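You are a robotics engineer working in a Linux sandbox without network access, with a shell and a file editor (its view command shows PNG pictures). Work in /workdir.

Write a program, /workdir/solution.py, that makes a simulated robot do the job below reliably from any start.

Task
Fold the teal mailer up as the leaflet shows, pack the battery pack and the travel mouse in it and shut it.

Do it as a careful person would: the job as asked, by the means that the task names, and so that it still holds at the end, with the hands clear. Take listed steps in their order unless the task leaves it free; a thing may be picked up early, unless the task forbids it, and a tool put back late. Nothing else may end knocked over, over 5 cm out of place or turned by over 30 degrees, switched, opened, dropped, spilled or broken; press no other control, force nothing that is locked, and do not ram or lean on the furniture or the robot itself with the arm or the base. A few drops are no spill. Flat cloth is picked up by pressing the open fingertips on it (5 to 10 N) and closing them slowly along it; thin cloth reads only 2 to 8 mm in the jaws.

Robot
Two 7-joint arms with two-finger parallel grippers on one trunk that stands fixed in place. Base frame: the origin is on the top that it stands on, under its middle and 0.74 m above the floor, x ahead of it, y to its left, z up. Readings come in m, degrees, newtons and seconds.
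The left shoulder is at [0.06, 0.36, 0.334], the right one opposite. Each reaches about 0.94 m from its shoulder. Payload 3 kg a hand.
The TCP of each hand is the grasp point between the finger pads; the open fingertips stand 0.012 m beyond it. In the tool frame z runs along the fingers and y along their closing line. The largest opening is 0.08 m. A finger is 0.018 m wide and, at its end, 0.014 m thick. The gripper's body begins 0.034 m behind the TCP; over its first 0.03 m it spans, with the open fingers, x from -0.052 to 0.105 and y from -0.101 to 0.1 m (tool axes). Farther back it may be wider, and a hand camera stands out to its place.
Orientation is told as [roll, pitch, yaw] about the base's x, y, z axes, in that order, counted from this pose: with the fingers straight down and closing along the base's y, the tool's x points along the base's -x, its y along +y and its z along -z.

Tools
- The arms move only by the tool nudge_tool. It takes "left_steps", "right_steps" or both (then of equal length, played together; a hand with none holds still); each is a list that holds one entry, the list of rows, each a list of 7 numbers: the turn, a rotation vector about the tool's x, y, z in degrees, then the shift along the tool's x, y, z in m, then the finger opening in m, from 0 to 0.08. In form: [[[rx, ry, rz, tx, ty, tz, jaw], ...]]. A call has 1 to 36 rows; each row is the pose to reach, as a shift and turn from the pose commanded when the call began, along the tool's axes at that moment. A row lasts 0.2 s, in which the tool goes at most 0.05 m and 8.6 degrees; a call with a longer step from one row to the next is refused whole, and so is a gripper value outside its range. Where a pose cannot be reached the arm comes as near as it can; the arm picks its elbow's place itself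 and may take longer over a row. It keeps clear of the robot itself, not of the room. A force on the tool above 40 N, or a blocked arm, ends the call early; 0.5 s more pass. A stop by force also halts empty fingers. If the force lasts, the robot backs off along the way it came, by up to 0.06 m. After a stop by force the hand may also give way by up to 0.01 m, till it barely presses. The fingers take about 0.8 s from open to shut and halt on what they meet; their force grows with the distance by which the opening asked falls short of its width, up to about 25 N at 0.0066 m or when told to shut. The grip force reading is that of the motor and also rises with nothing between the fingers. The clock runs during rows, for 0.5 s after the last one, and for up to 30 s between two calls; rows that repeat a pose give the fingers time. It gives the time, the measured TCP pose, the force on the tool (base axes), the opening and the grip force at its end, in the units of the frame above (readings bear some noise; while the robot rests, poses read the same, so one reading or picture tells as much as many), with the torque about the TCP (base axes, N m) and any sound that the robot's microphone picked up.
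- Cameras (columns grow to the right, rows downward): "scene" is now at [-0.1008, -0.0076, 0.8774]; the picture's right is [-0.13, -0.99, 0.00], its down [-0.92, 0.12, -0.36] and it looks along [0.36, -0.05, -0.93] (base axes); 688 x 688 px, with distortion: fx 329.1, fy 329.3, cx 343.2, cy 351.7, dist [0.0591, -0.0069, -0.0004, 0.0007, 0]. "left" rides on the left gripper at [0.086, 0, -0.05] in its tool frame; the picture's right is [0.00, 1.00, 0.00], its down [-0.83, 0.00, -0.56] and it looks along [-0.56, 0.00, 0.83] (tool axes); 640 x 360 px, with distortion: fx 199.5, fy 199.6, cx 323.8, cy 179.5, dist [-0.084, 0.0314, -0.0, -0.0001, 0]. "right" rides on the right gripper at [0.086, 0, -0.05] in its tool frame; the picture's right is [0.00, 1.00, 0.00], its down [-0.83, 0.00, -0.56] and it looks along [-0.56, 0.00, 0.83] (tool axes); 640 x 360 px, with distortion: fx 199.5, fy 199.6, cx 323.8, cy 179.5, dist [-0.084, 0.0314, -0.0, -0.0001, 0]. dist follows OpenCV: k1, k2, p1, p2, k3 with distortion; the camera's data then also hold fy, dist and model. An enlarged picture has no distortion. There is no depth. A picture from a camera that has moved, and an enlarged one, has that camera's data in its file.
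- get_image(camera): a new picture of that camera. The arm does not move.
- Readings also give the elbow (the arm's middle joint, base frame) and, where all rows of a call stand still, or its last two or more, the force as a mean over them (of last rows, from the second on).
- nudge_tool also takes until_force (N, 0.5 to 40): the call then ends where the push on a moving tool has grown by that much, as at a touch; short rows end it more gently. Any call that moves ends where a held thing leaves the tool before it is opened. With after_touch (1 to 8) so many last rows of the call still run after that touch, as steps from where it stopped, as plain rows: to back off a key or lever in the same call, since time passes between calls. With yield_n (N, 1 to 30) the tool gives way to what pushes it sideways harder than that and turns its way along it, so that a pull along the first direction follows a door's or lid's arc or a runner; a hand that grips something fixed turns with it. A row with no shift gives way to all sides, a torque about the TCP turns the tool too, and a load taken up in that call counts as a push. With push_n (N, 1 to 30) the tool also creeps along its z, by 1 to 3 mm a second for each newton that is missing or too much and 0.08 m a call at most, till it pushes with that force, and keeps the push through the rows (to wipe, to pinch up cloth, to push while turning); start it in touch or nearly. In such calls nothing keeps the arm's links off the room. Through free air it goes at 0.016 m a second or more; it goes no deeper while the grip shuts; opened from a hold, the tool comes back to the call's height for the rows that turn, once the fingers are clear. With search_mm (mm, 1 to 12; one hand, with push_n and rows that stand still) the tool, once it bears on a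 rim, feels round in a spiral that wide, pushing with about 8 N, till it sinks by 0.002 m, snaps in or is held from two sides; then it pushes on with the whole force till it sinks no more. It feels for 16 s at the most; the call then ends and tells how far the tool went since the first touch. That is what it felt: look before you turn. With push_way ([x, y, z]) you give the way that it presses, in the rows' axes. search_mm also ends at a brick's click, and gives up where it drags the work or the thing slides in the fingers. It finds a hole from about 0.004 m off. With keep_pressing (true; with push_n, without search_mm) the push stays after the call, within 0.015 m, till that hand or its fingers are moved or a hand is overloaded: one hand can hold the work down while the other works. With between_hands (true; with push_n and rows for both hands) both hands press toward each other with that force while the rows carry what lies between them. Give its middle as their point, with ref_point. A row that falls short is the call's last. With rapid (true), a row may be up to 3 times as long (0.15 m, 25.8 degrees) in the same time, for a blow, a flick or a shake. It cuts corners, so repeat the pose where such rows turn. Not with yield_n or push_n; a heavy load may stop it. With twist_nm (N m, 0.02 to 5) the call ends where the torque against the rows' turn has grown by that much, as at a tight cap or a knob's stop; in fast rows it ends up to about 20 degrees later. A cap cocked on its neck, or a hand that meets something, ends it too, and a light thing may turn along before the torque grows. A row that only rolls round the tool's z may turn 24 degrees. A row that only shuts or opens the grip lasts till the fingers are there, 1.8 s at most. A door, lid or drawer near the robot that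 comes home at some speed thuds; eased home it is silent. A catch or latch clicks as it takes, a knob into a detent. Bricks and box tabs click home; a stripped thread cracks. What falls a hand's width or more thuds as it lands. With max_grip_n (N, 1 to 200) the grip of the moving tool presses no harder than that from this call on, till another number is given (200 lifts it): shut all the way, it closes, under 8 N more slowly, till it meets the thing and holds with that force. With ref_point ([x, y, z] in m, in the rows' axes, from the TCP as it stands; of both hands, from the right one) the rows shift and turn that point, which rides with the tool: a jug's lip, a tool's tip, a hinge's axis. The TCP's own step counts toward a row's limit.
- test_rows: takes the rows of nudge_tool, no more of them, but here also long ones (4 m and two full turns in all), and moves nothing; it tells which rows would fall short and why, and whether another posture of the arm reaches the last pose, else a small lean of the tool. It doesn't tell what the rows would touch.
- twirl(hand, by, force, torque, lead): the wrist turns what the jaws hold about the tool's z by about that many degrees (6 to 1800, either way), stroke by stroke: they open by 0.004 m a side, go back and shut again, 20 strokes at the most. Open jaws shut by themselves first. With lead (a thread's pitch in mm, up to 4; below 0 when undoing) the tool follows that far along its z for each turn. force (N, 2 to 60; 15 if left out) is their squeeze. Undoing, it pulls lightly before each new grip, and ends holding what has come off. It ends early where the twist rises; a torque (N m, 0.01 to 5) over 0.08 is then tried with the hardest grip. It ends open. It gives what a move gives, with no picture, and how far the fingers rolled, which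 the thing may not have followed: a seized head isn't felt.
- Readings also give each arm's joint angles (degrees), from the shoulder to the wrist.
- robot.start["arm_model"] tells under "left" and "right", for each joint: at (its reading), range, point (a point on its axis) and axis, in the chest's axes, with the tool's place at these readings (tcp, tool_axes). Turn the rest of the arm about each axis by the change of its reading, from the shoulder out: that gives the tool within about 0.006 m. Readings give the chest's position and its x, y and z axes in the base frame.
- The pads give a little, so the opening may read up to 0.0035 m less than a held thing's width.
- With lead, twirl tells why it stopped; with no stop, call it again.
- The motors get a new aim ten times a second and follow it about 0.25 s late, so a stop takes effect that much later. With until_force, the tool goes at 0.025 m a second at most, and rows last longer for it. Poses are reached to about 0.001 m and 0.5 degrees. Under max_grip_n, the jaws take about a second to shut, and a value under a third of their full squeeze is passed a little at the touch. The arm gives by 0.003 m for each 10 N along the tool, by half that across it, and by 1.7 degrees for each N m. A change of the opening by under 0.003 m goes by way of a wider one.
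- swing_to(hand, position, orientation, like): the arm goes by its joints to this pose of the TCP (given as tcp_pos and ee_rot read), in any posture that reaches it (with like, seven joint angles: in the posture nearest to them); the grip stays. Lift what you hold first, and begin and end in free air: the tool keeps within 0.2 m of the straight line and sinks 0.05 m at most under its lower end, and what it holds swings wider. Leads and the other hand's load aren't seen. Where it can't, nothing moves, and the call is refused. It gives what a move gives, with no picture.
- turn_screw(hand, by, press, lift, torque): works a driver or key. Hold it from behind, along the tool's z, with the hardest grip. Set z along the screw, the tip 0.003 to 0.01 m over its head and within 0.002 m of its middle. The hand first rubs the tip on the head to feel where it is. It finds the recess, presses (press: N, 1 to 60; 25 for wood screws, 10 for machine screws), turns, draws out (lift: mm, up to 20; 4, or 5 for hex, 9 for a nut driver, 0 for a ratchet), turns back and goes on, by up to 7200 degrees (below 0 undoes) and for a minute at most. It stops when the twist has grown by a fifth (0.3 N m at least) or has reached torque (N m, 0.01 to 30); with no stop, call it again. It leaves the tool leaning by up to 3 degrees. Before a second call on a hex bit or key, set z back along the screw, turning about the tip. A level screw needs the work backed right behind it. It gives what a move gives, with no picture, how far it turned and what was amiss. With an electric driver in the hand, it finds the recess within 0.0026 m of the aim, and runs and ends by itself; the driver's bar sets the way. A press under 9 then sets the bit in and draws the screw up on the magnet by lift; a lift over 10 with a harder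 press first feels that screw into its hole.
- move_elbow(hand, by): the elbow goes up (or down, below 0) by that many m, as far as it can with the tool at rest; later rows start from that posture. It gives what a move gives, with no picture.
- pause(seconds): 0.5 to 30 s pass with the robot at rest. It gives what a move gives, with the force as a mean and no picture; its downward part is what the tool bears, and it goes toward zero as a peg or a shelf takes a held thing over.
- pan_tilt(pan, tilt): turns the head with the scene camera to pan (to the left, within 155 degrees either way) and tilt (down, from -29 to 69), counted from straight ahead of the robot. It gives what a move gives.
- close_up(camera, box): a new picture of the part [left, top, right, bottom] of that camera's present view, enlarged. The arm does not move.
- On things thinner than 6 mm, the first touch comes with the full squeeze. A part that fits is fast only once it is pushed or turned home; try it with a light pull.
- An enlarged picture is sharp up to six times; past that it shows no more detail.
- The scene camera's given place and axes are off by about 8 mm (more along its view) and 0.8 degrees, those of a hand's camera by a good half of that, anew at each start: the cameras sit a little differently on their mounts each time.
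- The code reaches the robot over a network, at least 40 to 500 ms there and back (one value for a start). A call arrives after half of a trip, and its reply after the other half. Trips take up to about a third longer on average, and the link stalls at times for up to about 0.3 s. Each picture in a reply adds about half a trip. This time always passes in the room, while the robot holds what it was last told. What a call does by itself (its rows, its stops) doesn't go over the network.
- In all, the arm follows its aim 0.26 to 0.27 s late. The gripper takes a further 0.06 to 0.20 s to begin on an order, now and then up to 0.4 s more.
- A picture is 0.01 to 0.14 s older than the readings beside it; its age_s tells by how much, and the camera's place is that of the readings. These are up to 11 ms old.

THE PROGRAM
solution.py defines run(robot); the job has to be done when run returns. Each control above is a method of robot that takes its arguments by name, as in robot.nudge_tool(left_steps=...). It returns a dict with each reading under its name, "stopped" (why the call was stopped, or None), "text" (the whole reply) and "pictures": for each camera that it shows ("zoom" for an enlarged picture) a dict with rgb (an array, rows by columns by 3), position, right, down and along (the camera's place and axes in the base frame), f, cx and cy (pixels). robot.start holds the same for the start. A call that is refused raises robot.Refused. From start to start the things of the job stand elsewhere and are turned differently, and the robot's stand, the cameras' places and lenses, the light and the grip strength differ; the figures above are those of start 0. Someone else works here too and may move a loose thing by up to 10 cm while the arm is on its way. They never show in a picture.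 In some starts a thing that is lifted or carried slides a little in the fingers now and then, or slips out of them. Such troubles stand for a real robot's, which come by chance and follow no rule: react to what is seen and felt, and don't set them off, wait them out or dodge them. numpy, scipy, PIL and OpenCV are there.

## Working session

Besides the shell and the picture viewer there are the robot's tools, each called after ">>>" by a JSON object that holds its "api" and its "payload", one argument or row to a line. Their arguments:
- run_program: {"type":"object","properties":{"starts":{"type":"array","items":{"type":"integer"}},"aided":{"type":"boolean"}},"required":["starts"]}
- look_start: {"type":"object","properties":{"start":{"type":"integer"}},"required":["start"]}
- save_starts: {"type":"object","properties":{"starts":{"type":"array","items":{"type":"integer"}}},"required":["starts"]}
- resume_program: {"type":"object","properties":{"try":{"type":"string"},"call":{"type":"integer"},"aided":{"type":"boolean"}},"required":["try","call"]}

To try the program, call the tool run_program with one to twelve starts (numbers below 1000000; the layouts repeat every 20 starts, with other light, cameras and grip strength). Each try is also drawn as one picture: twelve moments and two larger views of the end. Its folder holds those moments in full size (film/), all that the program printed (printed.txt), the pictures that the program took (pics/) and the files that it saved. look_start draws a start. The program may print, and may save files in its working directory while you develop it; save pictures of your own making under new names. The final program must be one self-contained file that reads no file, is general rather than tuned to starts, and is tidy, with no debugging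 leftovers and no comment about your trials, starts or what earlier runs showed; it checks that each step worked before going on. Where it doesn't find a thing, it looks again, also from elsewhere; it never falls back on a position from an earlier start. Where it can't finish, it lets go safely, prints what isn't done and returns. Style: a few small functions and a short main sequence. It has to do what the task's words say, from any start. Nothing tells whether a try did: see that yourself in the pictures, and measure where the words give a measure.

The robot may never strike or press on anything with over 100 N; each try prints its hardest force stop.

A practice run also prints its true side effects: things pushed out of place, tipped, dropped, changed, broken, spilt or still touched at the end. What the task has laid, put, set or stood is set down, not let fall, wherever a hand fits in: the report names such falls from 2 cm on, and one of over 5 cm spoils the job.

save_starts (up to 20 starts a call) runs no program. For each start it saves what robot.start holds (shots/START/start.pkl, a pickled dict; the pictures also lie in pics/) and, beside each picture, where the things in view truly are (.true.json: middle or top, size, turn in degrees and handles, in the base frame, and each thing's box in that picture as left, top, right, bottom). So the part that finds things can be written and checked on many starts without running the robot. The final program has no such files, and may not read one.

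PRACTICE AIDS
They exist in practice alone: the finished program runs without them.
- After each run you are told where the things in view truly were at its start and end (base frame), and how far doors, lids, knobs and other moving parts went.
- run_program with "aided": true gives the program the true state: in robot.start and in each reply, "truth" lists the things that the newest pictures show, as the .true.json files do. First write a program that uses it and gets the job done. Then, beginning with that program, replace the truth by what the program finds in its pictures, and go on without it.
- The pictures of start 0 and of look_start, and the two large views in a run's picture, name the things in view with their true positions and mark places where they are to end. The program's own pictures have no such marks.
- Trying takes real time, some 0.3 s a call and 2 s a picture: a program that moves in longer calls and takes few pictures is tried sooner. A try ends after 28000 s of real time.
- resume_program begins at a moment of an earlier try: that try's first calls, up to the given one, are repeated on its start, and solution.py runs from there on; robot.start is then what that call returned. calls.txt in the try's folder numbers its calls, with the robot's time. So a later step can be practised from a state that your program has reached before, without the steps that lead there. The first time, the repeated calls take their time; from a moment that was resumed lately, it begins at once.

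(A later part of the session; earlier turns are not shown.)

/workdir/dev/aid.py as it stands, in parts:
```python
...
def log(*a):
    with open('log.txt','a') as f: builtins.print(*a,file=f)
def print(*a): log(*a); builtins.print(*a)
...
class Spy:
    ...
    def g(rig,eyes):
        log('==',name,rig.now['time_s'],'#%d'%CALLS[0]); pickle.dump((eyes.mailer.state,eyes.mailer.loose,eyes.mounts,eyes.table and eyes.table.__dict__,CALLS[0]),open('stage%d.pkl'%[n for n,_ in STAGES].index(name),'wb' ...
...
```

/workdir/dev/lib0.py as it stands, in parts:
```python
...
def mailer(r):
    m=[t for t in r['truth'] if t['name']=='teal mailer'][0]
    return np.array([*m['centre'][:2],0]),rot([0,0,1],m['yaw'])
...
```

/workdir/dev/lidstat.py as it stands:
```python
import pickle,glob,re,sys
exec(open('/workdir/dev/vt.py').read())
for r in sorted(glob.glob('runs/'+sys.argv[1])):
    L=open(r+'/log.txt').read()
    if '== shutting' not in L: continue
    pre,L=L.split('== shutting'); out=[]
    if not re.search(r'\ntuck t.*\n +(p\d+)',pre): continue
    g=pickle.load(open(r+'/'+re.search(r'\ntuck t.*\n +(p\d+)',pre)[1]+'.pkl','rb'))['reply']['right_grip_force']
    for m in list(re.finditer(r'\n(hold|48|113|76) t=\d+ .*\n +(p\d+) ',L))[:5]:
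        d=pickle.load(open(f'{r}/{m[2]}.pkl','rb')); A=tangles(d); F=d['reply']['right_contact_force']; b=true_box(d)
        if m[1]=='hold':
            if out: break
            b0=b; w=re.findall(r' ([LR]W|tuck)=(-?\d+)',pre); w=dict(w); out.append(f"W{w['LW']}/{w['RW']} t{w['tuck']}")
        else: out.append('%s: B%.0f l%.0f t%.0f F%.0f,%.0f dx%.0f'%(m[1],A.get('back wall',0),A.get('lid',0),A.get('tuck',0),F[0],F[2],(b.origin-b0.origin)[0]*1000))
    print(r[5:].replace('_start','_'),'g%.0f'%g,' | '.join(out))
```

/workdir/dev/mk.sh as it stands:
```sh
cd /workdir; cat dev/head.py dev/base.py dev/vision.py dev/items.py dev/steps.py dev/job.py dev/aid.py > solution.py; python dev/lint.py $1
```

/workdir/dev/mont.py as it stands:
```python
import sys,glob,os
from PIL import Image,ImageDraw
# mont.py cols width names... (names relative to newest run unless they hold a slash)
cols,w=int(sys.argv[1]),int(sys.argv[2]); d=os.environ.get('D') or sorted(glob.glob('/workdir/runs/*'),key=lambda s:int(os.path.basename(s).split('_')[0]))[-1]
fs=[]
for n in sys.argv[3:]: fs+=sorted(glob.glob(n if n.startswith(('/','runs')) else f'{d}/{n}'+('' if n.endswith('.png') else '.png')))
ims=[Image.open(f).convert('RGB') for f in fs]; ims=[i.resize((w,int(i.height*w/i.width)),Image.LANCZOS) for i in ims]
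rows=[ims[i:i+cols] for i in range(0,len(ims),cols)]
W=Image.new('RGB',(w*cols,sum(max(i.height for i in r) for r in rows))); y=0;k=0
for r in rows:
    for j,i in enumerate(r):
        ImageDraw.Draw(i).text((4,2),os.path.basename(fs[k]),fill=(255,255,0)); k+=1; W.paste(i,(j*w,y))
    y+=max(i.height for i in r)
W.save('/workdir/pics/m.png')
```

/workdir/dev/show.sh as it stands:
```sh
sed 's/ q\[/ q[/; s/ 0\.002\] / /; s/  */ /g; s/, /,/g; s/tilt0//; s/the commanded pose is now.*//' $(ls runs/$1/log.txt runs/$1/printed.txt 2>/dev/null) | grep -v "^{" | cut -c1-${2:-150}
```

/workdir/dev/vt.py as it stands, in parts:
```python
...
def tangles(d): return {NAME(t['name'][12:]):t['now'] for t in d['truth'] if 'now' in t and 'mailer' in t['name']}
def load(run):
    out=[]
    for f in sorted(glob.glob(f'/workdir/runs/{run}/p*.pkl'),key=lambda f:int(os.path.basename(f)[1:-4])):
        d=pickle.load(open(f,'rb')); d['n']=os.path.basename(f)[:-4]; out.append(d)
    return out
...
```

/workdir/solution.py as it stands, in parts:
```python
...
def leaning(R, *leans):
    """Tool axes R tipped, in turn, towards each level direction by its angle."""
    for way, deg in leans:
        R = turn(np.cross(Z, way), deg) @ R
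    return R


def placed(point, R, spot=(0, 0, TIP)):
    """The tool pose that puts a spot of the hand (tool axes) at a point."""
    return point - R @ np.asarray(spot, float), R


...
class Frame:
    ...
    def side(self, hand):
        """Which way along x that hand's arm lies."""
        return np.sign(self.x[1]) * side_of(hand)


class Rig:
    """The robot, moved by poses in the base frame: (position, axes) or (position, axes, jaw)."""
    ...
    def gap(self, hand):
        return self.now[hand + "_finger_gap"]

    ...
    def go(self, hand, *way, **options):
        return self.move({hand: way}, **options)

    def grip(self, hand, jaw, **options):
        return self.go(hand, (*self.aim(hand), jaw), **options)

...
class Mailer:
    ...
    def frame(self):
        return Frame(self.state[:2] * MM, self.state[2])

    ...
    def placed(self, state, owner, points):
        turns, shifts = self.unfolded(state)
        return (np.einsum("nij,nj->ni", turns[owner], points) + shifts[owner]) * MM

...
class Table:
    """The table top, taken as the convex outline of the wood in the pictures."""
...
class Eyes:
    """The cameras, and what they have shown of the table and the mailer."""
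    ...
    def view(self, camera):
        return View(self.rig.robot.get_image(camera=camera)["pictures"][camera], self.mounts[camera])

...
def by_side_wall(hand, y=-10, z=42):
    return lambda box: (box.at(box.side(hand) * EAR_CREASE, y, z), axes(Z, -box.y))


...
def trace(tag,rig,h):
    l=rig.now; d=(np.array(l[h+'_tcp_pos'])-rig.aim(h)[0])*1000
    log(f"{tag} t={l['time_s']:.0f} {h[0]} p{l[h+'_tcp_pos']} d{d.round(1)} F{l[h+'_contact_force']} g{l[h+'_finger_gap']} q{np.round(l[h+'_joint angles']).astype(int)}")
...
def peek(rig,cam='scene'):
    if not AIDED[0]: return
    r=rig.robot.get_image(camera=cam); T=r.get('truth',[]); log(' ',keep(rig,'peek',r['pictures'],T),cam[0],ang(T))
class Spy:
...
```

```bash
cd /workdir; sh dev/show.sh 081_start40 200 | sed -n '/== the tuck/,$p' | head -90
```

```text
== the tuck and the right wing 840.4 #446
 p98 LOOK t=840 #449 [0.65] lid~-0 RW~6 tuck~6 err[ 0.2 1.4 -0.6] !RW+5 !tuck+7 | @[0.402,-90
grip t=861 l p[0.3483,0.0435,0.0485] d[ 0.5 -0.8 0. ] F[-0.2,0.7,0.0] g0.0026 q[ 20 20 22 148 -28 15 -23]
tuck t=872 r p[0.4588,-0.0561,0.1964] d[-0.4 0.1 -0.6] F[-0.1,-0.5,0.4] g0.0024 q[ 30 2 1 144 91 39 40]
 p99 r tuck=7 @[0.402,0.001] -90
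twisted t=877 r p[0.4472,-0.0565,0.1725] d[ 2.5 -0.5 5. ] F[3.3,-1.9,12.4] g0.0066 q[ 30 10 1 158 162 75 -81]
 p100 r BW=84 lid=-2 tuck=81 @[0.403,0.001] -90
 p101 r tuck=41 @[0.403,0.001] -90
wing90 t=892 r p[0.4451,-0.0949,0.1259] d[0.3 0.3 0.1] F[2.1,-1.7,-0.3] g0.0394 q[ 16 13 3 146 97 56 24]
 p102 r lid=5 RW=94 tuck=37 @[0.402,0.0] -91 tilt1
wing170 t=898 r p[0.4545,-0.0675,0.1253] d[ 1.3 0.1 -0.5] F[1.4,-0.3,0.5] g0.0084 q[ 18 15 5 142 99 54 25]
 p103 r BW=87 lid=2 RW=160 @[0.403,0.001] -90 tilt1
 p104 r RW=98 @[0.403,0.001] -90
 p105 LOOK t=922 #479 [0.56] lid~0 RW~98 tuck~38 err[-0.6 2.1 0.4] | lid=0 @[0.402,0.0] -91
== shutting the lid 921.5 #479
hold t=938 l p[0.3925,0.0984,0.0733] d[-0.1 0.8 3.2] F[-1.0,0.3,20.1] g0.0004 q[ 17 26 -2 148 102 75 6]
 p106 l @[0.402,0.0] -91
48 t=947 r p[0.3863,0.0156,0.1237] d[ 0. -0.1 1.1] F[0.5,-0.7,2.3] g0.075 q[ 43 17 2 128 17 48 -57]
 p107 l BW=91 lid=46 tuck=59 @[0.403,0.0] -91
113 t=953 r p[0.3871,0.0158,0.1102] d[-2. 0.1 2.2] F[-5.1,-0.9,3.0] g0.0536 q[ 53 14 -3 139 -3 25 -38]
 p108 l BW=84 lid=66 tuck=87 @[0.403,0.0] -91
113 t=958 r p[0.3891,0.0152,0.1077] d[-1.5 -0.5 0.5] F[-9.6,-1.6,4.3] g0.051 q[ 54 14 -4 140 -7 23 -34]
 p109 l lid=75 tuck=68 @[0.409,0.001] -88
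76 t=963 r p[0.3768,0.0161,0.0824] d[0.3 0.3 0.8] F[-3.2,-0.2,2.2] g0.0516 q[ 64 18 -15 142 -26 13 -14]
 p110 l lid=88 tuck=57 @[0.41,0.001] -88
80 t=965 r p[0.3684,0.0159,0.083] d[ 1.5 -0. 0.6] F[0.5,-1.4,0.7] g0.0716 q[ 50 17 1 141 -6 20 -33]
 p111 l tuck=48 @[0.41,0.001] -88
90 t=973 r p[0.3674,0.0167,0.0788] d[ 0.6 -0.4 3.8] F[3.5,-2.5,12.6] g0.0723 q[ 45 18 6 139 2 25 -41]
 p112 l lid=92 tuck=25 @[0.409,0.001] -87
 p113 l BW=86 lid=69 tuck=37 @[0.408,-87
 p114 LOOK t=1005 #512 [0.53] lid~48 err[ 0.6 1.1 -0.3] !tuck+11 !lid-9 | lid=57 tuck=39 @[0.408,-87
hold t=1019 l p[0.3931,0.098,0.0733] d[-0.6 0.7 3.3] F[-3.5,-0.3,20.9] g0.0004 q[ 18 26 -3 149 106 75 5]
 p115 l @[0.408,-87
48 t=1028 r p[0.3898,0.0151,0.1239] d[-0.7 -0.5 1.3] F[-0.3,-0.3,-0.6] g0.0746 q[ 40 18 5 127 14 49 -58]
 p116 l @[0.408,-87
113 t=1034 r p[0.392,0.0162,0.1099] d[-1.2 0.5 1.9] F[-2.1,1.9,1.8] g0.0526 q[ 49 15 0 139 -4 25 -40]
 p117 l BW=84 lid=76 tuck=49 @[0.408,-87
76 t=1038 r p[0.3801,0.0155,0.085] d[-0.6 0.4 3.4] F[-1.1,-0.1,6.3] g0.0512 q[ 60 18 -12 143 -26 12 -19]
 p118 l lid=91 tuck=42 @[0.408,-87
80 t=1041 r p[0.37,0.0151,0.0844] d[-1.1 0.4 2. ] F[0.3,-0.2,1.9] g0.0724 q[ 47 17 3 141 -6 21 -37]
 p119 l lid=85 tuck=44 @[0.408,-87
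90 t=1048 r p[0.3696,0.015,0.0792] d[ 0.7 -0.3 4. ] F[4.1,-2.1,13.3] g0.073 q[ 42 18 7 138 1 26 -44]
 p120 l lid=92 tuck=26 @[0.408,-87
 p121 l BW=86 lid=68 tuck=40 @[0.406,0.001] -87
 p122 LOOK t=1080 #542 [0.56] lid~47 err[-0. 1.7 0.1] !tuck+12 !lid-10 | lid=57 @[0.406,0.001] -87
hold t=1094 l p[0.3909,0.0973,0.0731] d[-0.2 0.6 2.9] F[-0.9,-0.2,18.2] g0.0004 q[ 18 25 -3 150 107 75 5]
 p123 l @[0.406,0.001] -87
48 t=1103 r p[0.3895,0.0155,0.1224] d[ 0.6 0.4 -0.2] F[0.3,0.6,0.1] g0.075 q[ 42 18 4 128 14 49 -58]
 p124 l @[0.406,0.001] -87
113 t=1108 r p[0.3923,0.0153,0.1083] d[0.6 0.1 0.3] F[-1.4,0.4,0.7] g0.0521 q[ 50 15 -2 139 -5 24 -40]
 p125 l BW=84 lid=77 tuck=48 @[0.407,0.001] -87
76 t=1112 r p[0.3798,0.0154,0.0845] d[0.7 0.8 2.9] F[-0.5,-2.1,7.9] g0.0508 q[ 64 18 -15 143 -26 12 -18]
 p126 l lid=92 tuck=34 @[0.407,0.001] -87
80 t=1115 r p[0.3703,0.0147,0.0824] d[0.8 0.7 0. ] F[0.9,-0.8,2.0] g0.072 q[ 49 17 1 141 -7 20 -37]
 p127 l lid=86 tuck=44 @[0.407,0.001] -87
90 t=1123 r p[0.3694,0.0147,0.0787] d[ 0.7 -0.4 3.9] F[4.1,-2.3,12.8] g0.0724 q[ 43 18 6 139 1 25 -44]
 p128 l lid=92 tuck=27 @[0.407,0.001] -87
 p129 l BW=86 lid=69 tuck=40 @[0.406,0.001] -86
 p130 LOOK t=1154 #572 [0.54] lid~48 err[-0.1 0.8 -0.4] !tuck+11 !lid-9 | lid=57 @[0.406,0.001] -86
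Stopped: the lid did not stay shut. Not done: shutting the lid.
Stopped: the lid did not stay shut. Not done: shutting the lid.
```

```bash
cd /workdir; sed -i "s/^    L=open(r+'\/log.txt').read()/    if not os.path.exists(r+'\/log.txt'): continue\n&/; 1s/$/,os/" dev/lidstat.py; python dev/lidstat.py '081*' | cut -c1-200; for r in runs/08*; do echo -n "$r "; grep -A2 "^twisted" $r/log.txt | head -3 | tr '\n' ' ' | sed 's/  */ /g; s/@[^p]*//g' | cut -c1-200; echo; done; python - <<'E'
import pickle,glob
s=pickle.load(open(sorted(glob.glob('shots/*/start.pkl'))[0],'rb'))
print(s['arm_model']['right']['range'])
E
```

```text
081_40 g20 W94/98 t37 | 48: B91 l46 t59 F0,2 dx1 | 113: B84 l66 t87 F-5,3 dx1 | 113: B84 l75 t68 F-10,4 dx7 | 76: B84 l88 t57 F-3,2 dx8
081_45 g20 W98/97 t38 | 48: B91 l45 t61 F0,2 dx0 | 113: B86 l59 t97 F-3,3 dx0 | 113: B84 l61 t107 F-3,2 dx0 | 76: B84 l84 t93 F1,2 dx0
081_54 g33 W96/95 t38 | 48: B91 l44 t64 F-1,1 dx0 | 113: B91 l48 t111 F-3,2 dx0 | 76: B90 l73 t107 F-2,5 dx-1
081_55 g22 W96/98 t40 | 48: B91 l46 t60 F0,1 dx1 | 113: B90 l50 t106 F-2,2 dx1 | 76: B91 l72 t103 F-3,5 dx1
081_58 g33 W94/100 t36 | 48: B91 l46 t58 F-0,1 dx0 | 113: B84 l71 t50 F0,2 dx6 | 76: B84 l86 t46 F0,0 dx18
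081_62 g24 W95/98 t38 | 48: B91 l46 t59 F-1,2 dx0 | 113: B89 l52 t107 F-2,2 dx0 | 76: B88 l76 t99 F-1,4 dx0
081_66 g24 W94/98 t37 | 48: B90 l46 t63 F-1,2 dx0 | 113: B89 l53 t107 F-3,3 dx1 | 76: B89 l74 t102 F-0,5 dx1
081_67 g33 W98/95 t36 | 48: B91 l45 t62 F-1,2 dx0 | 113: B90 l47 t112 F-1,2 dx1 | 76: B90 l73 t105 F-2,5 dx0
081_69 g27 W95/98 t37 | 48: B91 l45 t62 F-0,2 dx0 | 113: B91 l48 t112 F-1,3 dx0 | 76: B91 l73 t106 F-1,4 dx0
081_70 g26 W96/96 t37 | 48: B91 l43 t64 F-0,2 dx0 | 113: B91 l47 t108 F-0,3 dx0 | 76: B91 l73 t105 F0,4 dx0
081_77 g38 W96/97 t38 | 48: B91 l44 t65 F0,2 dx0 | 113: B91 l48 t112 F-1,2 dx0 | 76: B91 l72 t108 F-0,3 dx0
runs/080_start40 
runs/080_start41 twisted t=810 r p[0.4438, -0.0594, 0.1732] d[ 3.3 -0.8 5.7] F[2.8, -4.4, 18.3] g0.0053 q[ 28 9 3 159 162 75 -81] p85 r BW=84 lid=-4 tuck=84 p86 r lid=-1 tuck=43 

runs/080_start43 twisted t=871 r p[0.441, -0.0566, 0.1751] d[ 2.3 -0. 7.6] F[5.2, -2.8, 18.7] g0.0061 q[ 31 8 2 159 164 74 -81] p89 r BW=84 lid=-6 tuck=83 p90 r lid=-2 tuck=42 

runs/080_start44 twisted t=781 r p[0.4059, -0.0583, 0.1759] d[4.3 0.2 8.4] F[4.7, -6.8, 23.6] g0.0048 q[ 30 6 5 164 163 76 -82] p85 r BW=84 LW=97 lid=-5 tuck=84 p86 r lid=-0 tuck=43 

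runs/080_start45 
runs/080_start46 twisted t=933 r p[0.4465, -0.0589, 0.1756] d[ 3.8 -0.5 8.1] F[5.0, -2.4, 21.6] g0.005 q[ 30 9 2 158 161 74 -80] p97 r BW=84 lid=-6 tuck=85 p98 r lid=-1 tuck=43 

runs/080_start51 twisted t=840 r p[0.4461, -0.0577, 0.1763] d[ 4.3 -0.5 8.8] F[4.2, -1.1, 20.7] g0.0041 q[ 28 8 3 158 161 73 -81] p86 r BW=84 LW=95 lid=-8 tuck=88 p87 r lid=-1 tuck=44 

runs/080_start53 twisted t=822 r p[0.4461, -0.0526, 0.1732] d[3. 0. 5.7] F[2.4, -0.8, 15.3] g0.0061 q[ 29 10 2 158 160 74 -81] p91 r BW=84 lid=-3 tuck=82 p92 r lid=-1 tuck=42 

runs/080_start54 
runs/080_start55 
runs/080_start56 twisted t=1011 r p[0.4042, -0.0598, 0.1744] d[ 2.3 -0. 6.9] F[3.9, -0.1, 18.9] g0.0066 q[ 19 6 15 164 164 76 -83] p104 r BW=84 lid=-3 tuck=80 p105 r lid=-1 tuck=41 

runs/080_start58 
runs/081_start40 twisted t=877 r p[0.4472, -0.0565, 0.1725] d[ 2.5 -0.5 5. ] F[3.3, -1.9, 12.4] g0.0066 q[ 30 10 1 158 162 75 -81] p100 r BW=84 lid=-2 tuck=81 p101 r tuck=41 

runs/081_start45 twisted t=788 r p[0.4464, -0.0617, 0.1731] d[2.6 0.5 5.6] F[2.1, -1.2, 11.4] g0.0059 q[ 31 9 0 159 161 75 -81] p90 r BW=84 lid=-2 tuck=81 p91 r tuck=41 

runs/081_start54 twisted t=931 r p[0.4443, -0.0593, 0.175] d[ 4. -0.2 7.5] F[1.1, -2.0, 20.9] g0.0049 q[ 30 9 2 159 163 74 -82] p95 r BW=84 lid=-6 tuck=85 p96 r lid=-1 tuck=43 

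runs/081_start55 twisted t=968 r p[0.4027, -0.0594, 0.172] d[4. 0.2 4.5] F[3.2, -1.6, 21.8] g0.0062 q[-34 16 64 164 160 73 -96] p93 r BW=84 lid=-3 tuck=83 p94 r lid=-2 tuck=43 

runs/081_start58 twisted t=874 r p[0.4413, -0.0598, 0.1758] d[ 3. -0.4 8.3] F[3.1, -1.7, 21.2] g0.0059 q[ 21 8 11 160 164 74 -83] p87 r BW=84 lid=-4 tuck=82 p88 r lid=-1 tuck=41 

runs/081_start62 twisted t=1003 r p[0.4457, -0.0599, 0.1748] d[2.9 0.1 7.3] F[3.2, -1.7, 17.1] g0.0066 q[ 28 9 2 159 160 75 -81] p92 r BW=84 lid=-3 tuck=81 p93 r lid=-0 tuck=42 

runs/081_start66 twisted t=1093 r p[0.4474, -0.0628, 0.1751] d[ 3.5 -0.5 7.6] F[3.6, -4.2, 17.0] g0.0068 q[ 28 9 3 159 160 74 -80] p107 r BW=84 lid=-4 tuck=81 p108 r lid=-2 tuck=42 

runs/081_start67 twisted t=803 r p[0.4471, -0.0548, 0.1755] d[3.8 0.1 8. ] F[2.6, -5.2, 20.9] g0.0055 q[ 30 9 2 158 162 74 -81] p87 r BW=84 lid=-5 tuck=83 p88 r lid=-0 tuck=42 

runs/081_start69 twisted t=927 r p[0.4455, -0.0602, 0.1737] d[ 2.7 -0.3 6.2] F[3.3, 0.2, 16.2] g0.0059 q[ 31 9 0 159 162 75 -81] p90 r BW=84 lid=-3 tuck=82 p91 r lid=-1 tuck=42 

runs/081_start70 twisted t=855 r p[0.4462, -0.0575, 0.1734] d[2.9 0.5 5.9] F[1.5, -0.1, 13.6] g0.0057 q[ 31 9 0 158 162 75 -81] p93 r BW=84 lid=-4 tuck=84 p94 r lid=-1 tuck=42 

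runs/081_start72 
runs/081_start77 twisted t=789 r p[0.4466, -0.0598, 0.176] d[ 3.6 -0.4 8.5] F[2.9, -2.9, 22.2] g0.0049 q[ 28 9 3 159 160 74 -81] p89 r BW=84 lid=-6 tuck=86 p90 r lid=-1 tuck=43 

[[-164.0, 164.0], [-99.0, 99.0], [-164.0, 164.0], [6.0, 174.0], [-164.0, 164.0], [-33.0, 179.0], [-209.0, 119.0]]
```

```bash
cd /workdir; cat dev/dry.py dev/d5.py; wc -l dev/mock.py; D=runs/081_start40 python dev/mont.py 2 640 p99 p100 p101 p106 p107 p108
```

```text
import sys; sys.path.insert(0,'/workdir/dev')
from mock import Mock
exec(''.join(open('/workdir/dev/%s.py'%f).read() for f in ('head','base','vision','items','steps','job')))
def trace(*a,**k): pass
peek=note=trace
m=Mock(); rig=Rig(m); Rig.holds=lambda s,h,t: s.jaw[h]==0 and s.pose(h)[0][2]<.235
class FT:
    free_edge=True
    def __init__(s,e): s.edge=e
    def margin(s,p): return min(s.edge-p[0],.54-p[1],p[1]+.66)
class FE(Eyes):
    def view(s,c): return None
    def look(s,*ch):
        if 'front wall' in ch and s.mailer['front wall']>50: s.mailer['front wall']=88
        return s.mailer.frame()
    def find(s,k): return ITEMS[k]
    def is_packed(s,k): return k in PACKED
ITEMS={}; PACKED=set(); CUR=[None]
def spot_item(v,k,t): CUR[0]=k; return 1,ITEMS[k]
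_si,_li,_dr=shift_item,lay_in,drag
def shift_item(rig,item,g,goal):
    _si(rig,item,g,goal); b=SHOULDER[g.hand]; ITEMS[CUR[0]]=Frame(goal,item.yaw+heading(goal-b)-heading(item.origin-b)); print('  shift',CUR[0].name,g.hand,g.lean,goal.round(3))
def lay_in(rig,box,g,k): _li(rig,box,g,k); PACKED.add(k)
def drag(rig,box,by): _dr(rig,box,by); eyes.mailer.put(Frame(box.origin+by*.75,box.yaw))
_ss=seat_tabs
def seat_tabs(*a):
    try: _ss(*a)
    except Trouble: pass
eyes=FE(rig)
exec(open(sys.argv[1]).read())
eyes.table=FT(.428); eyes.mailer.put(Frame((.213,-.109),78)); ITEMS.update({BATTERY:Frame((.313,.149),-175),MOUSE:Frame((.255,-.48),186)})
rig.stand_by(*HANDS)
for name,stage in STAGES[1:]:
    stage(rig,eyes); m.report(name[:10])
give_up(rig)
54 dev/mock.py
```

View /workdir/pics/m.png

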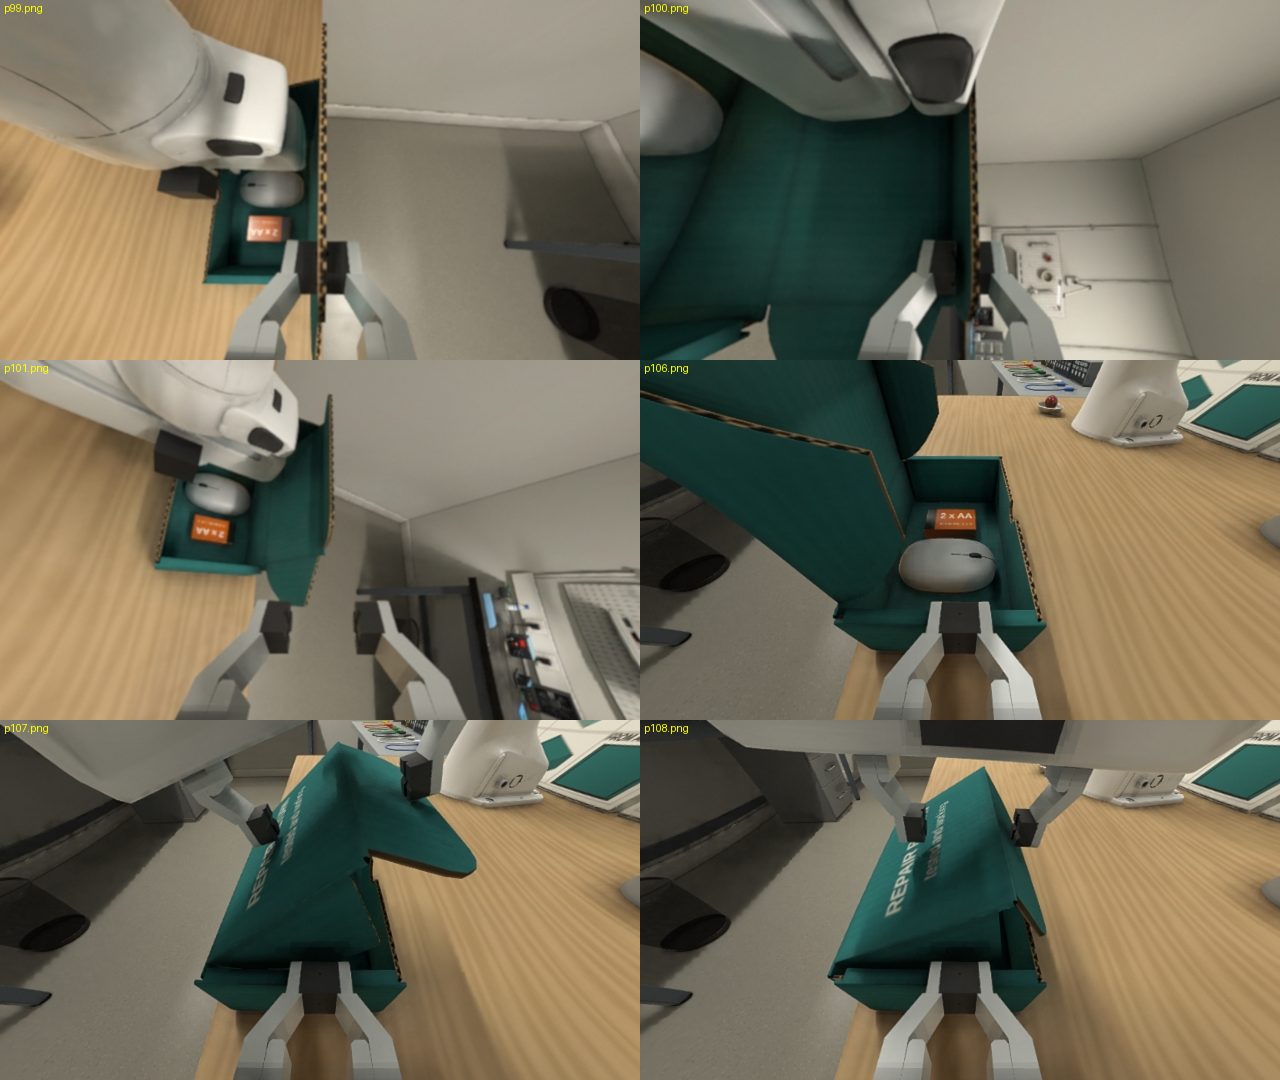

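```bash
cd /workdir; sh dev/show.sh 081_start58 220 | sed -n '/== shutting/,$p' | head -16; echo; sh dev/show.sh 081_start72 170 | sed -n '/^eased/,$p' | sed 's/ q\[.*//' | head -70
```

```text
== shutting the lid 920.1 #438
hold t=938 l p[0.3912,0.097,0.0733] d[-0.3 1.1 3.3] F[-2.2,1.3,20.5] g0.0002 q[ 17 26 -2 147 101 75 6]
 p93 l @[0.399,-0.002] -92
48 t=948 r p[0.382,0.0147,0.1227] d[ 0.1 -0.2 0.1] F[-0.3,-0.1,1.4] g0.0755 q[ 42 17 4 129 17 48 -55]
 p94 l BW=91 lid=46 tuck=58 @[0.399,-0.002] -92
STOP 953.7 #449 nudge_tool stopped in row 3 (left hand): the force on the tool passed its limit at 40 N (the readings are from after the stop); 
113 t=954 r p[0.3818,0.0151,0.1094] d[0. 0. 0.] F[0.2,-0.5,2.2] g0.062 q[ 51 14 -1 140 -2 25 -36]
 p95 l BW=84 lid=71 tuck=50 @[0.405,-0.001] -91
76 t=958 r p[0.3721,0.0151,0.0816] d[-0. -0.2 0. ] F[0.5,0.2,0.4] g0.0508 q[ 65 18 -15 143 -28 14 -10]
 p96 l lid=86 tuck=46 @[0.417,0.0] -88
80 t=961 r p[0.3635,0.0158,0.0827] d[1. 0.1 0.3] F[0.8,-0.3,1.8] g0.0721 q[ 50 17 1 141 -7 21 -30]
 p97 l lid=88 tuck=42 @[0.417,0.0] -88
90 t=969 r p[0.3627,0.0161,0.0785] d[ 0.6 -0.2 4.1] F[3.6,-1.3,13.6] g0.0722 q[ 44 18 6 139 2 25 -38]
 p98 l lid=94 tuck=13 @[0.416,0.001] -88
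 p99 l lid=76 tuck=21 @[0.413,0.0] -88
 p100 LOOK t=1002 #468 [0.6] lid~47 err[-1.4 1.7 0.1] !tuck+46 !lid-12 | lid=59 @[0.413,0.0] -88

eased t=448 r p[0.3344,-0.0575,0.0621] d[-1. 0.1 3.7] F[-2.5,1.4,12.6] g0.08
 p32 r BW=86 lid=-8 @[0.373,0.068] -125
 p33 LOOK t=448 #191 [0.52] BW~86 err[-0.4 -1.3 -0.1] | RBE=102 @[0.373,0.068] -125
90 t=462 l p[0.4239,0.1624,0.123] d[-0.3 0.3 -0.4] F[0.6,-0.4,-0.4] g0.0
 p34 l LBE=89 LIW=4 LOW=86 LWT=4 @[0.372,0.068] -124
over t=467 l p[0.4032,0.1312,0.0744] d[-0. -0.5 -0.2] F[0.1,-0.4,1.1] g0.06
 p35 l LFE=90 LIW=10 LOW=90 LWT=81 @[0.371,0.068] -123
145 t=471 l p[0.4069,0.1367,0.0398] d[ 0.1 -0.1 0.2] F[-0.6,-1.3,2.1] g0.0342
 p36 l LIW=47 LWT=98 @[0.371,0.068] -123
 p37 LOOK t=471 #202 [0.32,0.32] err[-0.3 -1.3 -0.2] !LIW+10 !LWT-12 | @[0.371,0.068] -123
jaw t=478 l p[0.4055,0.1414,0.0401] d[-0.1 -0.4 -0.9] F[-0.1,-2.5,0.7] g0.0247
 p38 l LIW=57 @[0.37,0.068] -122
jaw t=481 l p[0.409,0.1466,0.0422] d[-0.2 -0.7 0.2] F[-1.4,-2.1,2.6] g0.0151
 p39 l LIW=90 LWT=79 @[0.371,0.068] -122
sq t=484 l p[0.4089,0.1458,0.0433] d[-0.3 -1.4 2.3] F[-3.2,-5.2,7.9] g0.0152
 p40 l @[0.371,0.068] -123
jaw t=486 l p[0.4058,0.1421,0.0404] d[ 0.2 0.3 -0.6] F[0.3,1.7,0.2] g0.0247
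 p41 l LIW=76 @[0.372,0.068] -123
jaw t=490 l p[0.4085,0.1463,0.042] d[-0.8 -1. -0.2] F[0.1,-3.4,-0.1] g0.015
 p42 l LIW=93 LWT=77 RBE=106 @[0.371,0.066] -123
sq t=493 l p[0.4084,0.145,0.0435] d[-0.8 -2.2 2.5] F[-2.3,-4.2,8.4] g0.0138
 p43 l LIW=95 RBE=104 @[0.372,0.067] -123
jaw t=496 l p[0.4057,0.1421,0.0408] d[ 0.1 0.3 -0.2] F[-1.3,-0.9,-0.3] g0.0238
 p44 l LIW=79 LOW=88 @[0.372,0.067] -123
jaw t=500 l p[0.4087,0.1465,0.0424] d[-0.6 -0.9 -0. ] F[-2.1,-2.5,1.6] g0.0159
 p45 l LIW=94 @[0.372,0.066] -123
sq t=502 l p[0.409,0.1453,0.0437] d[-0.2 -1.9 2.7] F[-3.0,-3.0,8.8] g0.014
 p46 l RBE=102 @[0.373,0.066] -123
jaw t=505 l p[0.4056,0.1421,0.041] d[-0. 0.3 0. ] F[0.7,0.6,0.6] g0.0238
 p47 l LIW=79 @[0.373,0.066] -123
jaw t=509 l p[0.4087,0.1462,0.0425] d[-0.6 -1.2 0.1] F[-1.3,-3.2,1.0] g0.0155
 p48 l LIW=94 RBE=105 @[0.373,0.065] -123
sq t=512 l p[0.4088,0.1454,0.0439] d[-0.4 -1.8 2.9] F[-2.2,-3.9,8.1] g0.014
 p49 l RBE=103 @[0.374,0.066] -123
jaw t=514 l p[0.4056,0.1422,0.0411] d[-0. 0.4 0.1] F[0.8,0.7,0.9] g0.0243
 p50 l LIW=80 @[0.374,0.066] -123
jaw t=518 l p[0.4086,0.1459,0.0425] d[-0.7 -1.5 0.1] F[-1.1,-5.4,0.4] g0.0156
 p51 l LIW=94 RBE=105 @[0.373,0.064] -123
sq t=521 l p[0.4088,0.1452,0.044] d[-0.4 -2. 3. ] F[-4.6,-7.2,8.6] g0.0142
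 p52 l RBE=102 @[0.374,0.065] -123
jaw t=524 l p[0.4056,0.1423,0.0409] d[-0. 0.5 -0.1] F[-0.2,1.7,0.3] g0.024
 p53 l LIW=80 @[0.375,0.065] -123
jaw t=528 l p[0.4088,0.1463,0.0426] d[-0.5 -1.1 0.2] F[-0.2,-3.5,-0.1] g0.016
 p54 l LIW=92 RBE=104 @[0.374,0.064] -123
sq t=530 l p[0.409,0.1455,0.0441] d[-0.2 -1.7 3.1] F[-1.1,-6.6,7.8] g0.0145
 p55 l RBE=102 @[0.375,0.065] -123
jaw t=533 l p[0.4059,0.1421,0.0411] d[0.3 0.3 0.1] F[-0.5,1.3,0.5] g0.0249
 p56 l LIW=79 @[0.375,0.065] -123
jaw t=536 l p[0.4082,0.1467,0.0421] d[-1.1 -0.7 -0.3] F[0.6,-2.5,-0.7] g0.0159
 p57 l LIW=92 RBE=104 @[0.375,0.064] -123
sq t=539 l p[0.4091,0.1457,0.0438] d[-0.1 -1.5 2.8] F[-3.3,-3.4,7.9] g0.0145
 p58 l RBE=101 @[0.376,0.065] -124
Stopped: an inner wall did not come down against its outer wall. Not done: the back wall and the left side,the right side,packing the battery pack,packing the travel mous
Stopped: an inner wall did not come down against its outer wall. Not done: the back wall and the left side,the right side,packing the battery pack,packing the travel mous
```

```bash
cd /workdir; grep -h "STOP" runs/08*/log.txt runs/07[01]*/log.txt | sed 's/STOP [0-9.]* #[0-9]* //; s/[0-9.]\+/N/g' | cut -c1-120 | sort | uniq -c | sort -rn | head; for r in runs/08* runs/07[01]*; do grep -B1 -A1 "STOP.* N " $r/log.txt | grep -v "^--" | awk -v r=${r#runs/} '/STOP/{printf "%s t=%s %s ", r,$2,$0; getline; print "-> " $1}' | sed 's/STOP [0-9.]* #[0-9]* //' | cut -c1-170; done | head -60
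```

```text
     65 nudge_tool stopped in row N (right hand): the held thing left the tool; the commanded pose is now the measured one
     17 nudge_tool stopped in row N (left hand): the held thing left the tool; the commanded pose is now the measured one
     12 nudge_tool stopped in row N (left hand): the force on the tool passed its limit at N N (the readings are from after the 
      7 nudge_tool stopped in row N (right hand): the force on the tool passed its limit at N N (the readings are from after the
080_start46 t=94.9 nudge_tool stopped in row 2 (left hand): the force on the tool passed its limit at 40 N (the readings are from after the stop); the commanded pose is n
080_start51 t=760.4 nudge_tool stopped in row 2 (right hand): the force on the tool passed its limit at 40 N (the readings are from after the stop); the commanded pose is
080_start53 t=593.6 nudge_tool stopped in row 2 (left hand): the force on the tool passed its limit at 40 N (the readings are from after the stop); the commanded pose is 
080_start53 t=596.2 nudge_tool stopped in row 4 (left hand): the force on the tool passed its limit at 40 N (the readings are from after the stop); the commanded pose is 
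080_start54 t=463.4 nudge_tool stopped in row 6 (right hand): the force on the tool passed its limit at 40 N (the readings are from after the stop); the commanded pose is
080_start54 t=508.7 nudge_tool stopped in row 3 (right hand): the force on the tool passed its limit at 45 N (the readings are from after the stop); the commanded pose is
080_start54 t=650.4 nudge_tool stopped in row 4 (right hand): the force on the tool passed its limit at 40 N (the readings are from after the stop); the commanded pose is
081_start40 t=555.8 nudge_tool stopped in row 11 (left hand): the force on the tool passed its limit at 40 N (the readings are from after the stop); the commanded pose is
081_start55 t=671.5 nudge_tool stopped in row 7 (left hand): the force on the tool passed its limit at 40 N (the readings are from after the stop); the commanded pose is 
081_start58 t=953.7 nudge_tool stopped in row 3 (left hand): the force on the tool passed its limit at 40 N (the readings are from after the stop); the commanded pose is 
081_start62 t=577.0 nudge_tool stopped in row 1 (right hand): the force on the tool passed its limit at 40 N (the readings are from after the stop); the commanded pose is
081_start67 t=540.1 nudge_tool stopped in row 2 (left hand): the force on the tool passed its limit at 40 N (the readings are from after the stop); the commanded pose is 
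070_start10 t=660.9 nudge_tool stopped in row 6 (left hand): the force on the tool passed its limit at 40 N (the readings are from after the stop); the commanded pose is 
070_start11 t=97.4 nudge_tool stopped in row 17 (left hand): the force on the tool passed its limit at 40 N (the readings are from after the stop); the commanded pose is 
071_start20 t=65.8 nudge_tool stopped in row 36 (left hand): the force on the tool passed its limit at 40 N (the readings are from after the stop); the commanded pose is 
071_start20 t=634.7 nudge_tool stopped in row 2 (left hand): the force on the tool passed its limit at 40 N (the readings are from after the stop); the commanded pose is 
071_start35 t=903.0 nudge_tool stopped in row 9 (right hand): the force on the tool passed its limit at 44 N (the readings are from after the stop); the commanded pose is
071_start35 t=908.6 nudge_tool stopped in row 8 (right hand): the force on the tool passed its limit at 41 N (the readings are from after the stop); the commanded pose is
071_start36 t=603.8 nudge_tool stopped in row 12 (left hand): the force on the tool passed its limit at 40 N (the readings are from after the stop); the commanded pose is
```

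```bash
cd /workdir; cat > dev/pinchstat.py <<'E'
import pickle,glob,re,sys,os
exec(open('/workdir/dev/vt.py').read())
for r in sorted(glob.glob('runs/'+sys.argv[1])):
    if not os.path.exists(r+'/log.txt'): continue
    L=open(r+'/log.txt').read(); out={'l':[],'r':[]}; g=0
    for m in re.finditer(r'\n(jaw|sq) t=\d+ ([lr]) .* g([\d.]+) q.*\n +(p\d+) ',L):
        if m[1]=='jaw' and float(m[3])>.021: continue
        d=pickle.load(open(f'{r}/{m[4]}.pkl','rb')); A=tangles(d); h={'l':'left','r':'right'}[m[2]]; g=d['reply'][h+'_grip_force']
        out[m[2]].append('%s%.1f(%.0f/%.0f/%.0f)'%('' if m[1]=='jaw' else '>',float(m[3])*1000,*[A.get(h+' '+k,0) for k in('outer wall','wall top','inner wall')]))
    if g: print(r[5:].replace('_start','_'),'g%.0f'%g,'L',' '.join(out['l'][:6]),' R',' '.join(out['r'][:6]))
E
python dev/pinchstat.py '08*' | cut -c1-230; grep -n "" runs/081_start72/calls.txt | sed -n 200,225p | cut -c1-120; cat dev/r.py | head -30;  D=runs/081_start72 python dev/mont.py 2 640 p38 p42 p43 p58
```

```text
080_41 g28 L 13.1(89/74/98) >9.1(90/71/109)  R 12.6(89/72/102) >9.1(90/70/110)
080_43 g27 L 14.3(89/77/93) >14.3(89/77/94) 14.3(89/73/100) >9.2(90/71/109)  R 13.8(89/75/97) >8.8(90/69/111)
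080_44 g40 L 11.1(90/68/112) >9.1(90/70/110)  R 12.7(90/71/104) >8.8(90/71/109)
080_46 g36 L 13.4(89/75/96) >12.9(90/73/98) 13.9(89/72/102) >8.9(90/70/110)  R 13.4(89/74/98) >8.9(90/70/110)
080_51 g45 L 12.9(89/74/99) >8.8(90/72/108)  R 13.0(89/72/101) >8.8(90/72/108)
080_53 g18 L 14.5(89/78/91) >14.4(89/77/93) 14.9(89/75/96) >13.2(89/74/98) 14.4(90/71/104) >9.2(90/74/106)  R 11.4(90/68/112) >9.2(90/80/100)
080_54 g30 L 12.8(89/74/99) >11.6(90/70/105) 9.5(90/70/109) >9.2(90/68/112)  R 
080_56 g26 L 14.0(89/77/93) >14.0(89/76/94) 13.7(90/70/105) >9.3(90/73/107)  R 13.4(89/74/98) >12.5(90/71/102) 13.8(89/71/103) >9.1(90/70/110)
080_58 g33 L 13.5(89/75/96) >9.1(90/74/106)  R 13.1(89/73/100) >9.2(90/75/106)
081_40 g21 L 14.7(89/79/90) >14.7(89/78/91) 14.6(89/75/96) >11.8(90/71/103) 14.9(89/73/100) >9.3(90/77/103)  R 14.2(89/76/95) >13.3(90/74/97) 14.9(89/75/96) >9.1(90/71/109)
081_45 g20 L 13.8(89/76/95) >14.0(89/75/96) 14.6(89/74/99) >9.0(90/70/110)  R 14.0(89/76/94) >9.4(90/70/111)
081_54 g33 L 13.3(89/74/98) >9.3(90/73/107)  R 13.4(89/74/99) >9.1(90/73/107)
081_55 g22 L 13.3(89/72/102) >9.3(90/71/109)  R 14.8(89/78/91) >14.8(90/76/93) 14.1(89/73/100) >9.1(90/70/110)
081_58 g33 L 13.6(89/76/95) >9.0(90/74/107)  R 13.0(89/72/101) >9.2(90/70/110)
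081_62 g24 L 14.4(89/78/92) >14.1(90/75/95) 14.7(89/75/96) >11.4(90/69/109)  R 14.4(89/78/92) >13.2(90/73/98) 14.3(89/73/100) >9.3(90/70/111)
081_66 g23 L 14.1(89/76/95) >13.9(89/75/97) 14.8(89/73/99) >12.7(90/72/101) 13.9(90/70/108) >9.2(90/72/108)  R 13.8(89/74/98) >11.8(90/70/106) 14.2(89/72/101) >9.0(90/70/110)
081_67 g33 L 13.1(89/74/99) >9.5(90/70/110)  R 13.5(89/74/98) >8.8(90/71/110)
081_69 g26 L 13.6(89/76/95) >13.4(89/75/96) 13.8(89/72/101) >9.2(90/75/105)  R 13.9(89/76/94) >9.2(90/71/109)
081_70 g24 L 14.1(89/77/93) >13.8(89/76/94) 14.8(89/77/94) >9.3(90/72/108)  R 14.0(89/75/96) >9.0(90/69/111)
081_72 g20 L 15.1(89/79/90) >15.2(89/79/90) 15.0(89/77/93) >13.8(89/76/95) 15.9(89/76/94) >14.0(89/76/95)  R 
081_77 g38 L 13.3(89/74/97) >11.7(90/71/102) 12.0(90/72/108) >9.3(90/83/98)  R 12.7(89/71/103) >9.1(90/69/111)
200:200 471.5 s close_up
201:201 471.8 s get_image
202:202 472.2 s get_image
203:203 477.9 s nudge_tool
204:204 478.2 s get_image
205:205 481.1 s nudge_tool
206:206 481.3 s get_image
207:207 483.6 s nudge_tool
208:208 483.8 s get_image
209:209 486.3 s nudge_tool
210:210 486.5 s get_image
211:211 490.4 s nudge_tool
212:212 490.6 s get_image
213:213 493.1 s nudge_tool
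214:214 493.3 s get_image
215:215 495.6 s nudge_tool
216:216 495.8 s get_image
217:217 499.7 s nudge_tool
218:218 500.0 s get_image
219:219 502.5 s nudge_tool
220:220 502.7 s get_image
221:221 505.0 s nudge_tool
222:222 505.2 s get_image
223:223 509.1 s nudge_tool
224:224 509.3 s get_image
225:225 511.8 s nudge_tool
def run(robot):
    rig=Rig(robot); S0.update(robot.start); SEEN.update({t['name']:t for t in robot.start['truth']})
    try:
        for f in (survey,zero,first,first_b,second,second_b,third,fourth,fifth): print('==',f.__name__,rig.now['time_s']); f(rig)
    except (Trouble,robot.Refused) as e: print('ERR',repr(e)); peek(rig)
```

View /workdir/pics/m.png

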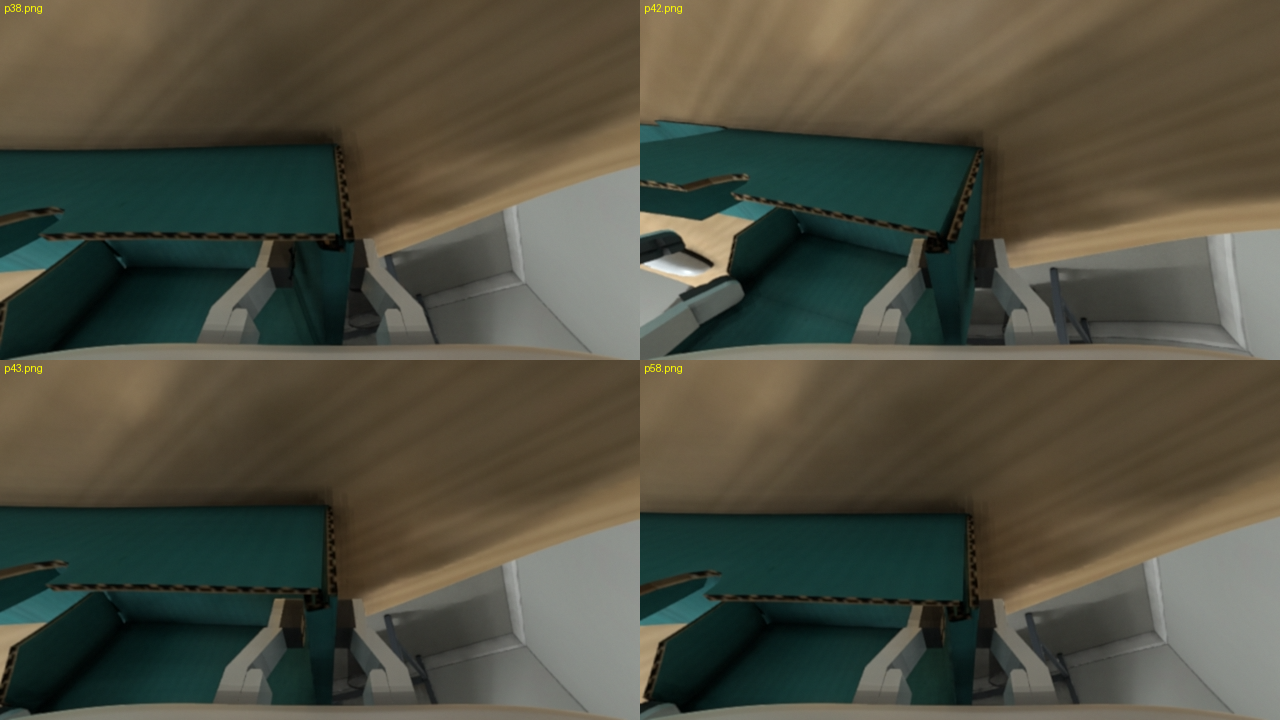

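```bash
cd /workdir; cat > dev/rs.py <<'E'
"""python dev/rs.py RUN stageN[,pNN] codefile : builds a solution.py for resume_program."""
import sys,pickle,base64,zlib,os
run,keys,code=sys.argv[1:4]; keys=keys.split(',')
state,loose,mounts,table,call=pickle.load(open(f'runs/{run}/{keys[0]}.pkl','rb'))
if len(keys)>1: _,_,_,state,loose,mounts=pickle.load(open(f'runs/{run}/{keys[1]}.pkl','rb'))['tag']
blob=base64.b64encode(zlib.compress(pickle.dumps((state,loose,mounts,table)))).decode()
os.system('sh dev/mk.sh')
open('solution.py','a').write(f'''
import base64,zlib
def run(robot):
    AIDED[0]='truth' in robot.start
    try:
        rig=Rig(Spy(robot)); eyes=Eyes(rig)
        eyes.mailer.state,eyes.mailer.loose,eyes.mounts,t=pickle.loads(zlib.decompress(base64.b64decode("{blob}")))
        eyes.table=Table.__new__(Table); eyes.table.__dict__=t; eyes.scene=eyes.view('scene'); experiment(rig,eyes)
    except Exception: print(traceback.format_exc()[-900:])
'''+open(code).read()); print('stage call',call)
E
cat > dev/x4.py <<'E'
def experiment(rig,eyes):
    box,hand=eyes.mailer.frame(),'left'; out=box.side(hand)*box.x
    trace('begin',rig,hand); peek(rig,hand); trace('holder',rig,'right')
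    def pinch(jaw,lean,z):
        middle,upright=by_side_wall(hand,z=z)(box)
        R=leaning(upright,(out,lean))
        return (*placed(middle+out*0.005,R,(0,np.sign(R[:,1]@out)*max(jaw,0.011)/2,0)),jaw)
    for k in range(3):
        z=33
        rig.go(hand,*[pinch(.024,0,38)]*3,pinch(.022,-4,z),step=.003,spin=2.5); trace('open',rig,hand); peek(rig,hand)
        rig.grip(hand,0.0); trace('shut',rig,hand); peek(rig,hand)
        rig.go(hand,*[pinch(0,8,z)]*2,step=.003,spin=2.5); trace('lean',rig,hand); peek(rig,hand)
        rig.go(hand,*[pinch(0,0,z)]*2,step=.003,spin=2.5); trace('sq',rig,hand); peek(rig,hand)
        if rig.gap(hand)<.0115: break
E
python dev/rs.py 081_start72 stage4,p37 dev/x4.py
```

```text
lint ok 1765 lines
stage call 134
```

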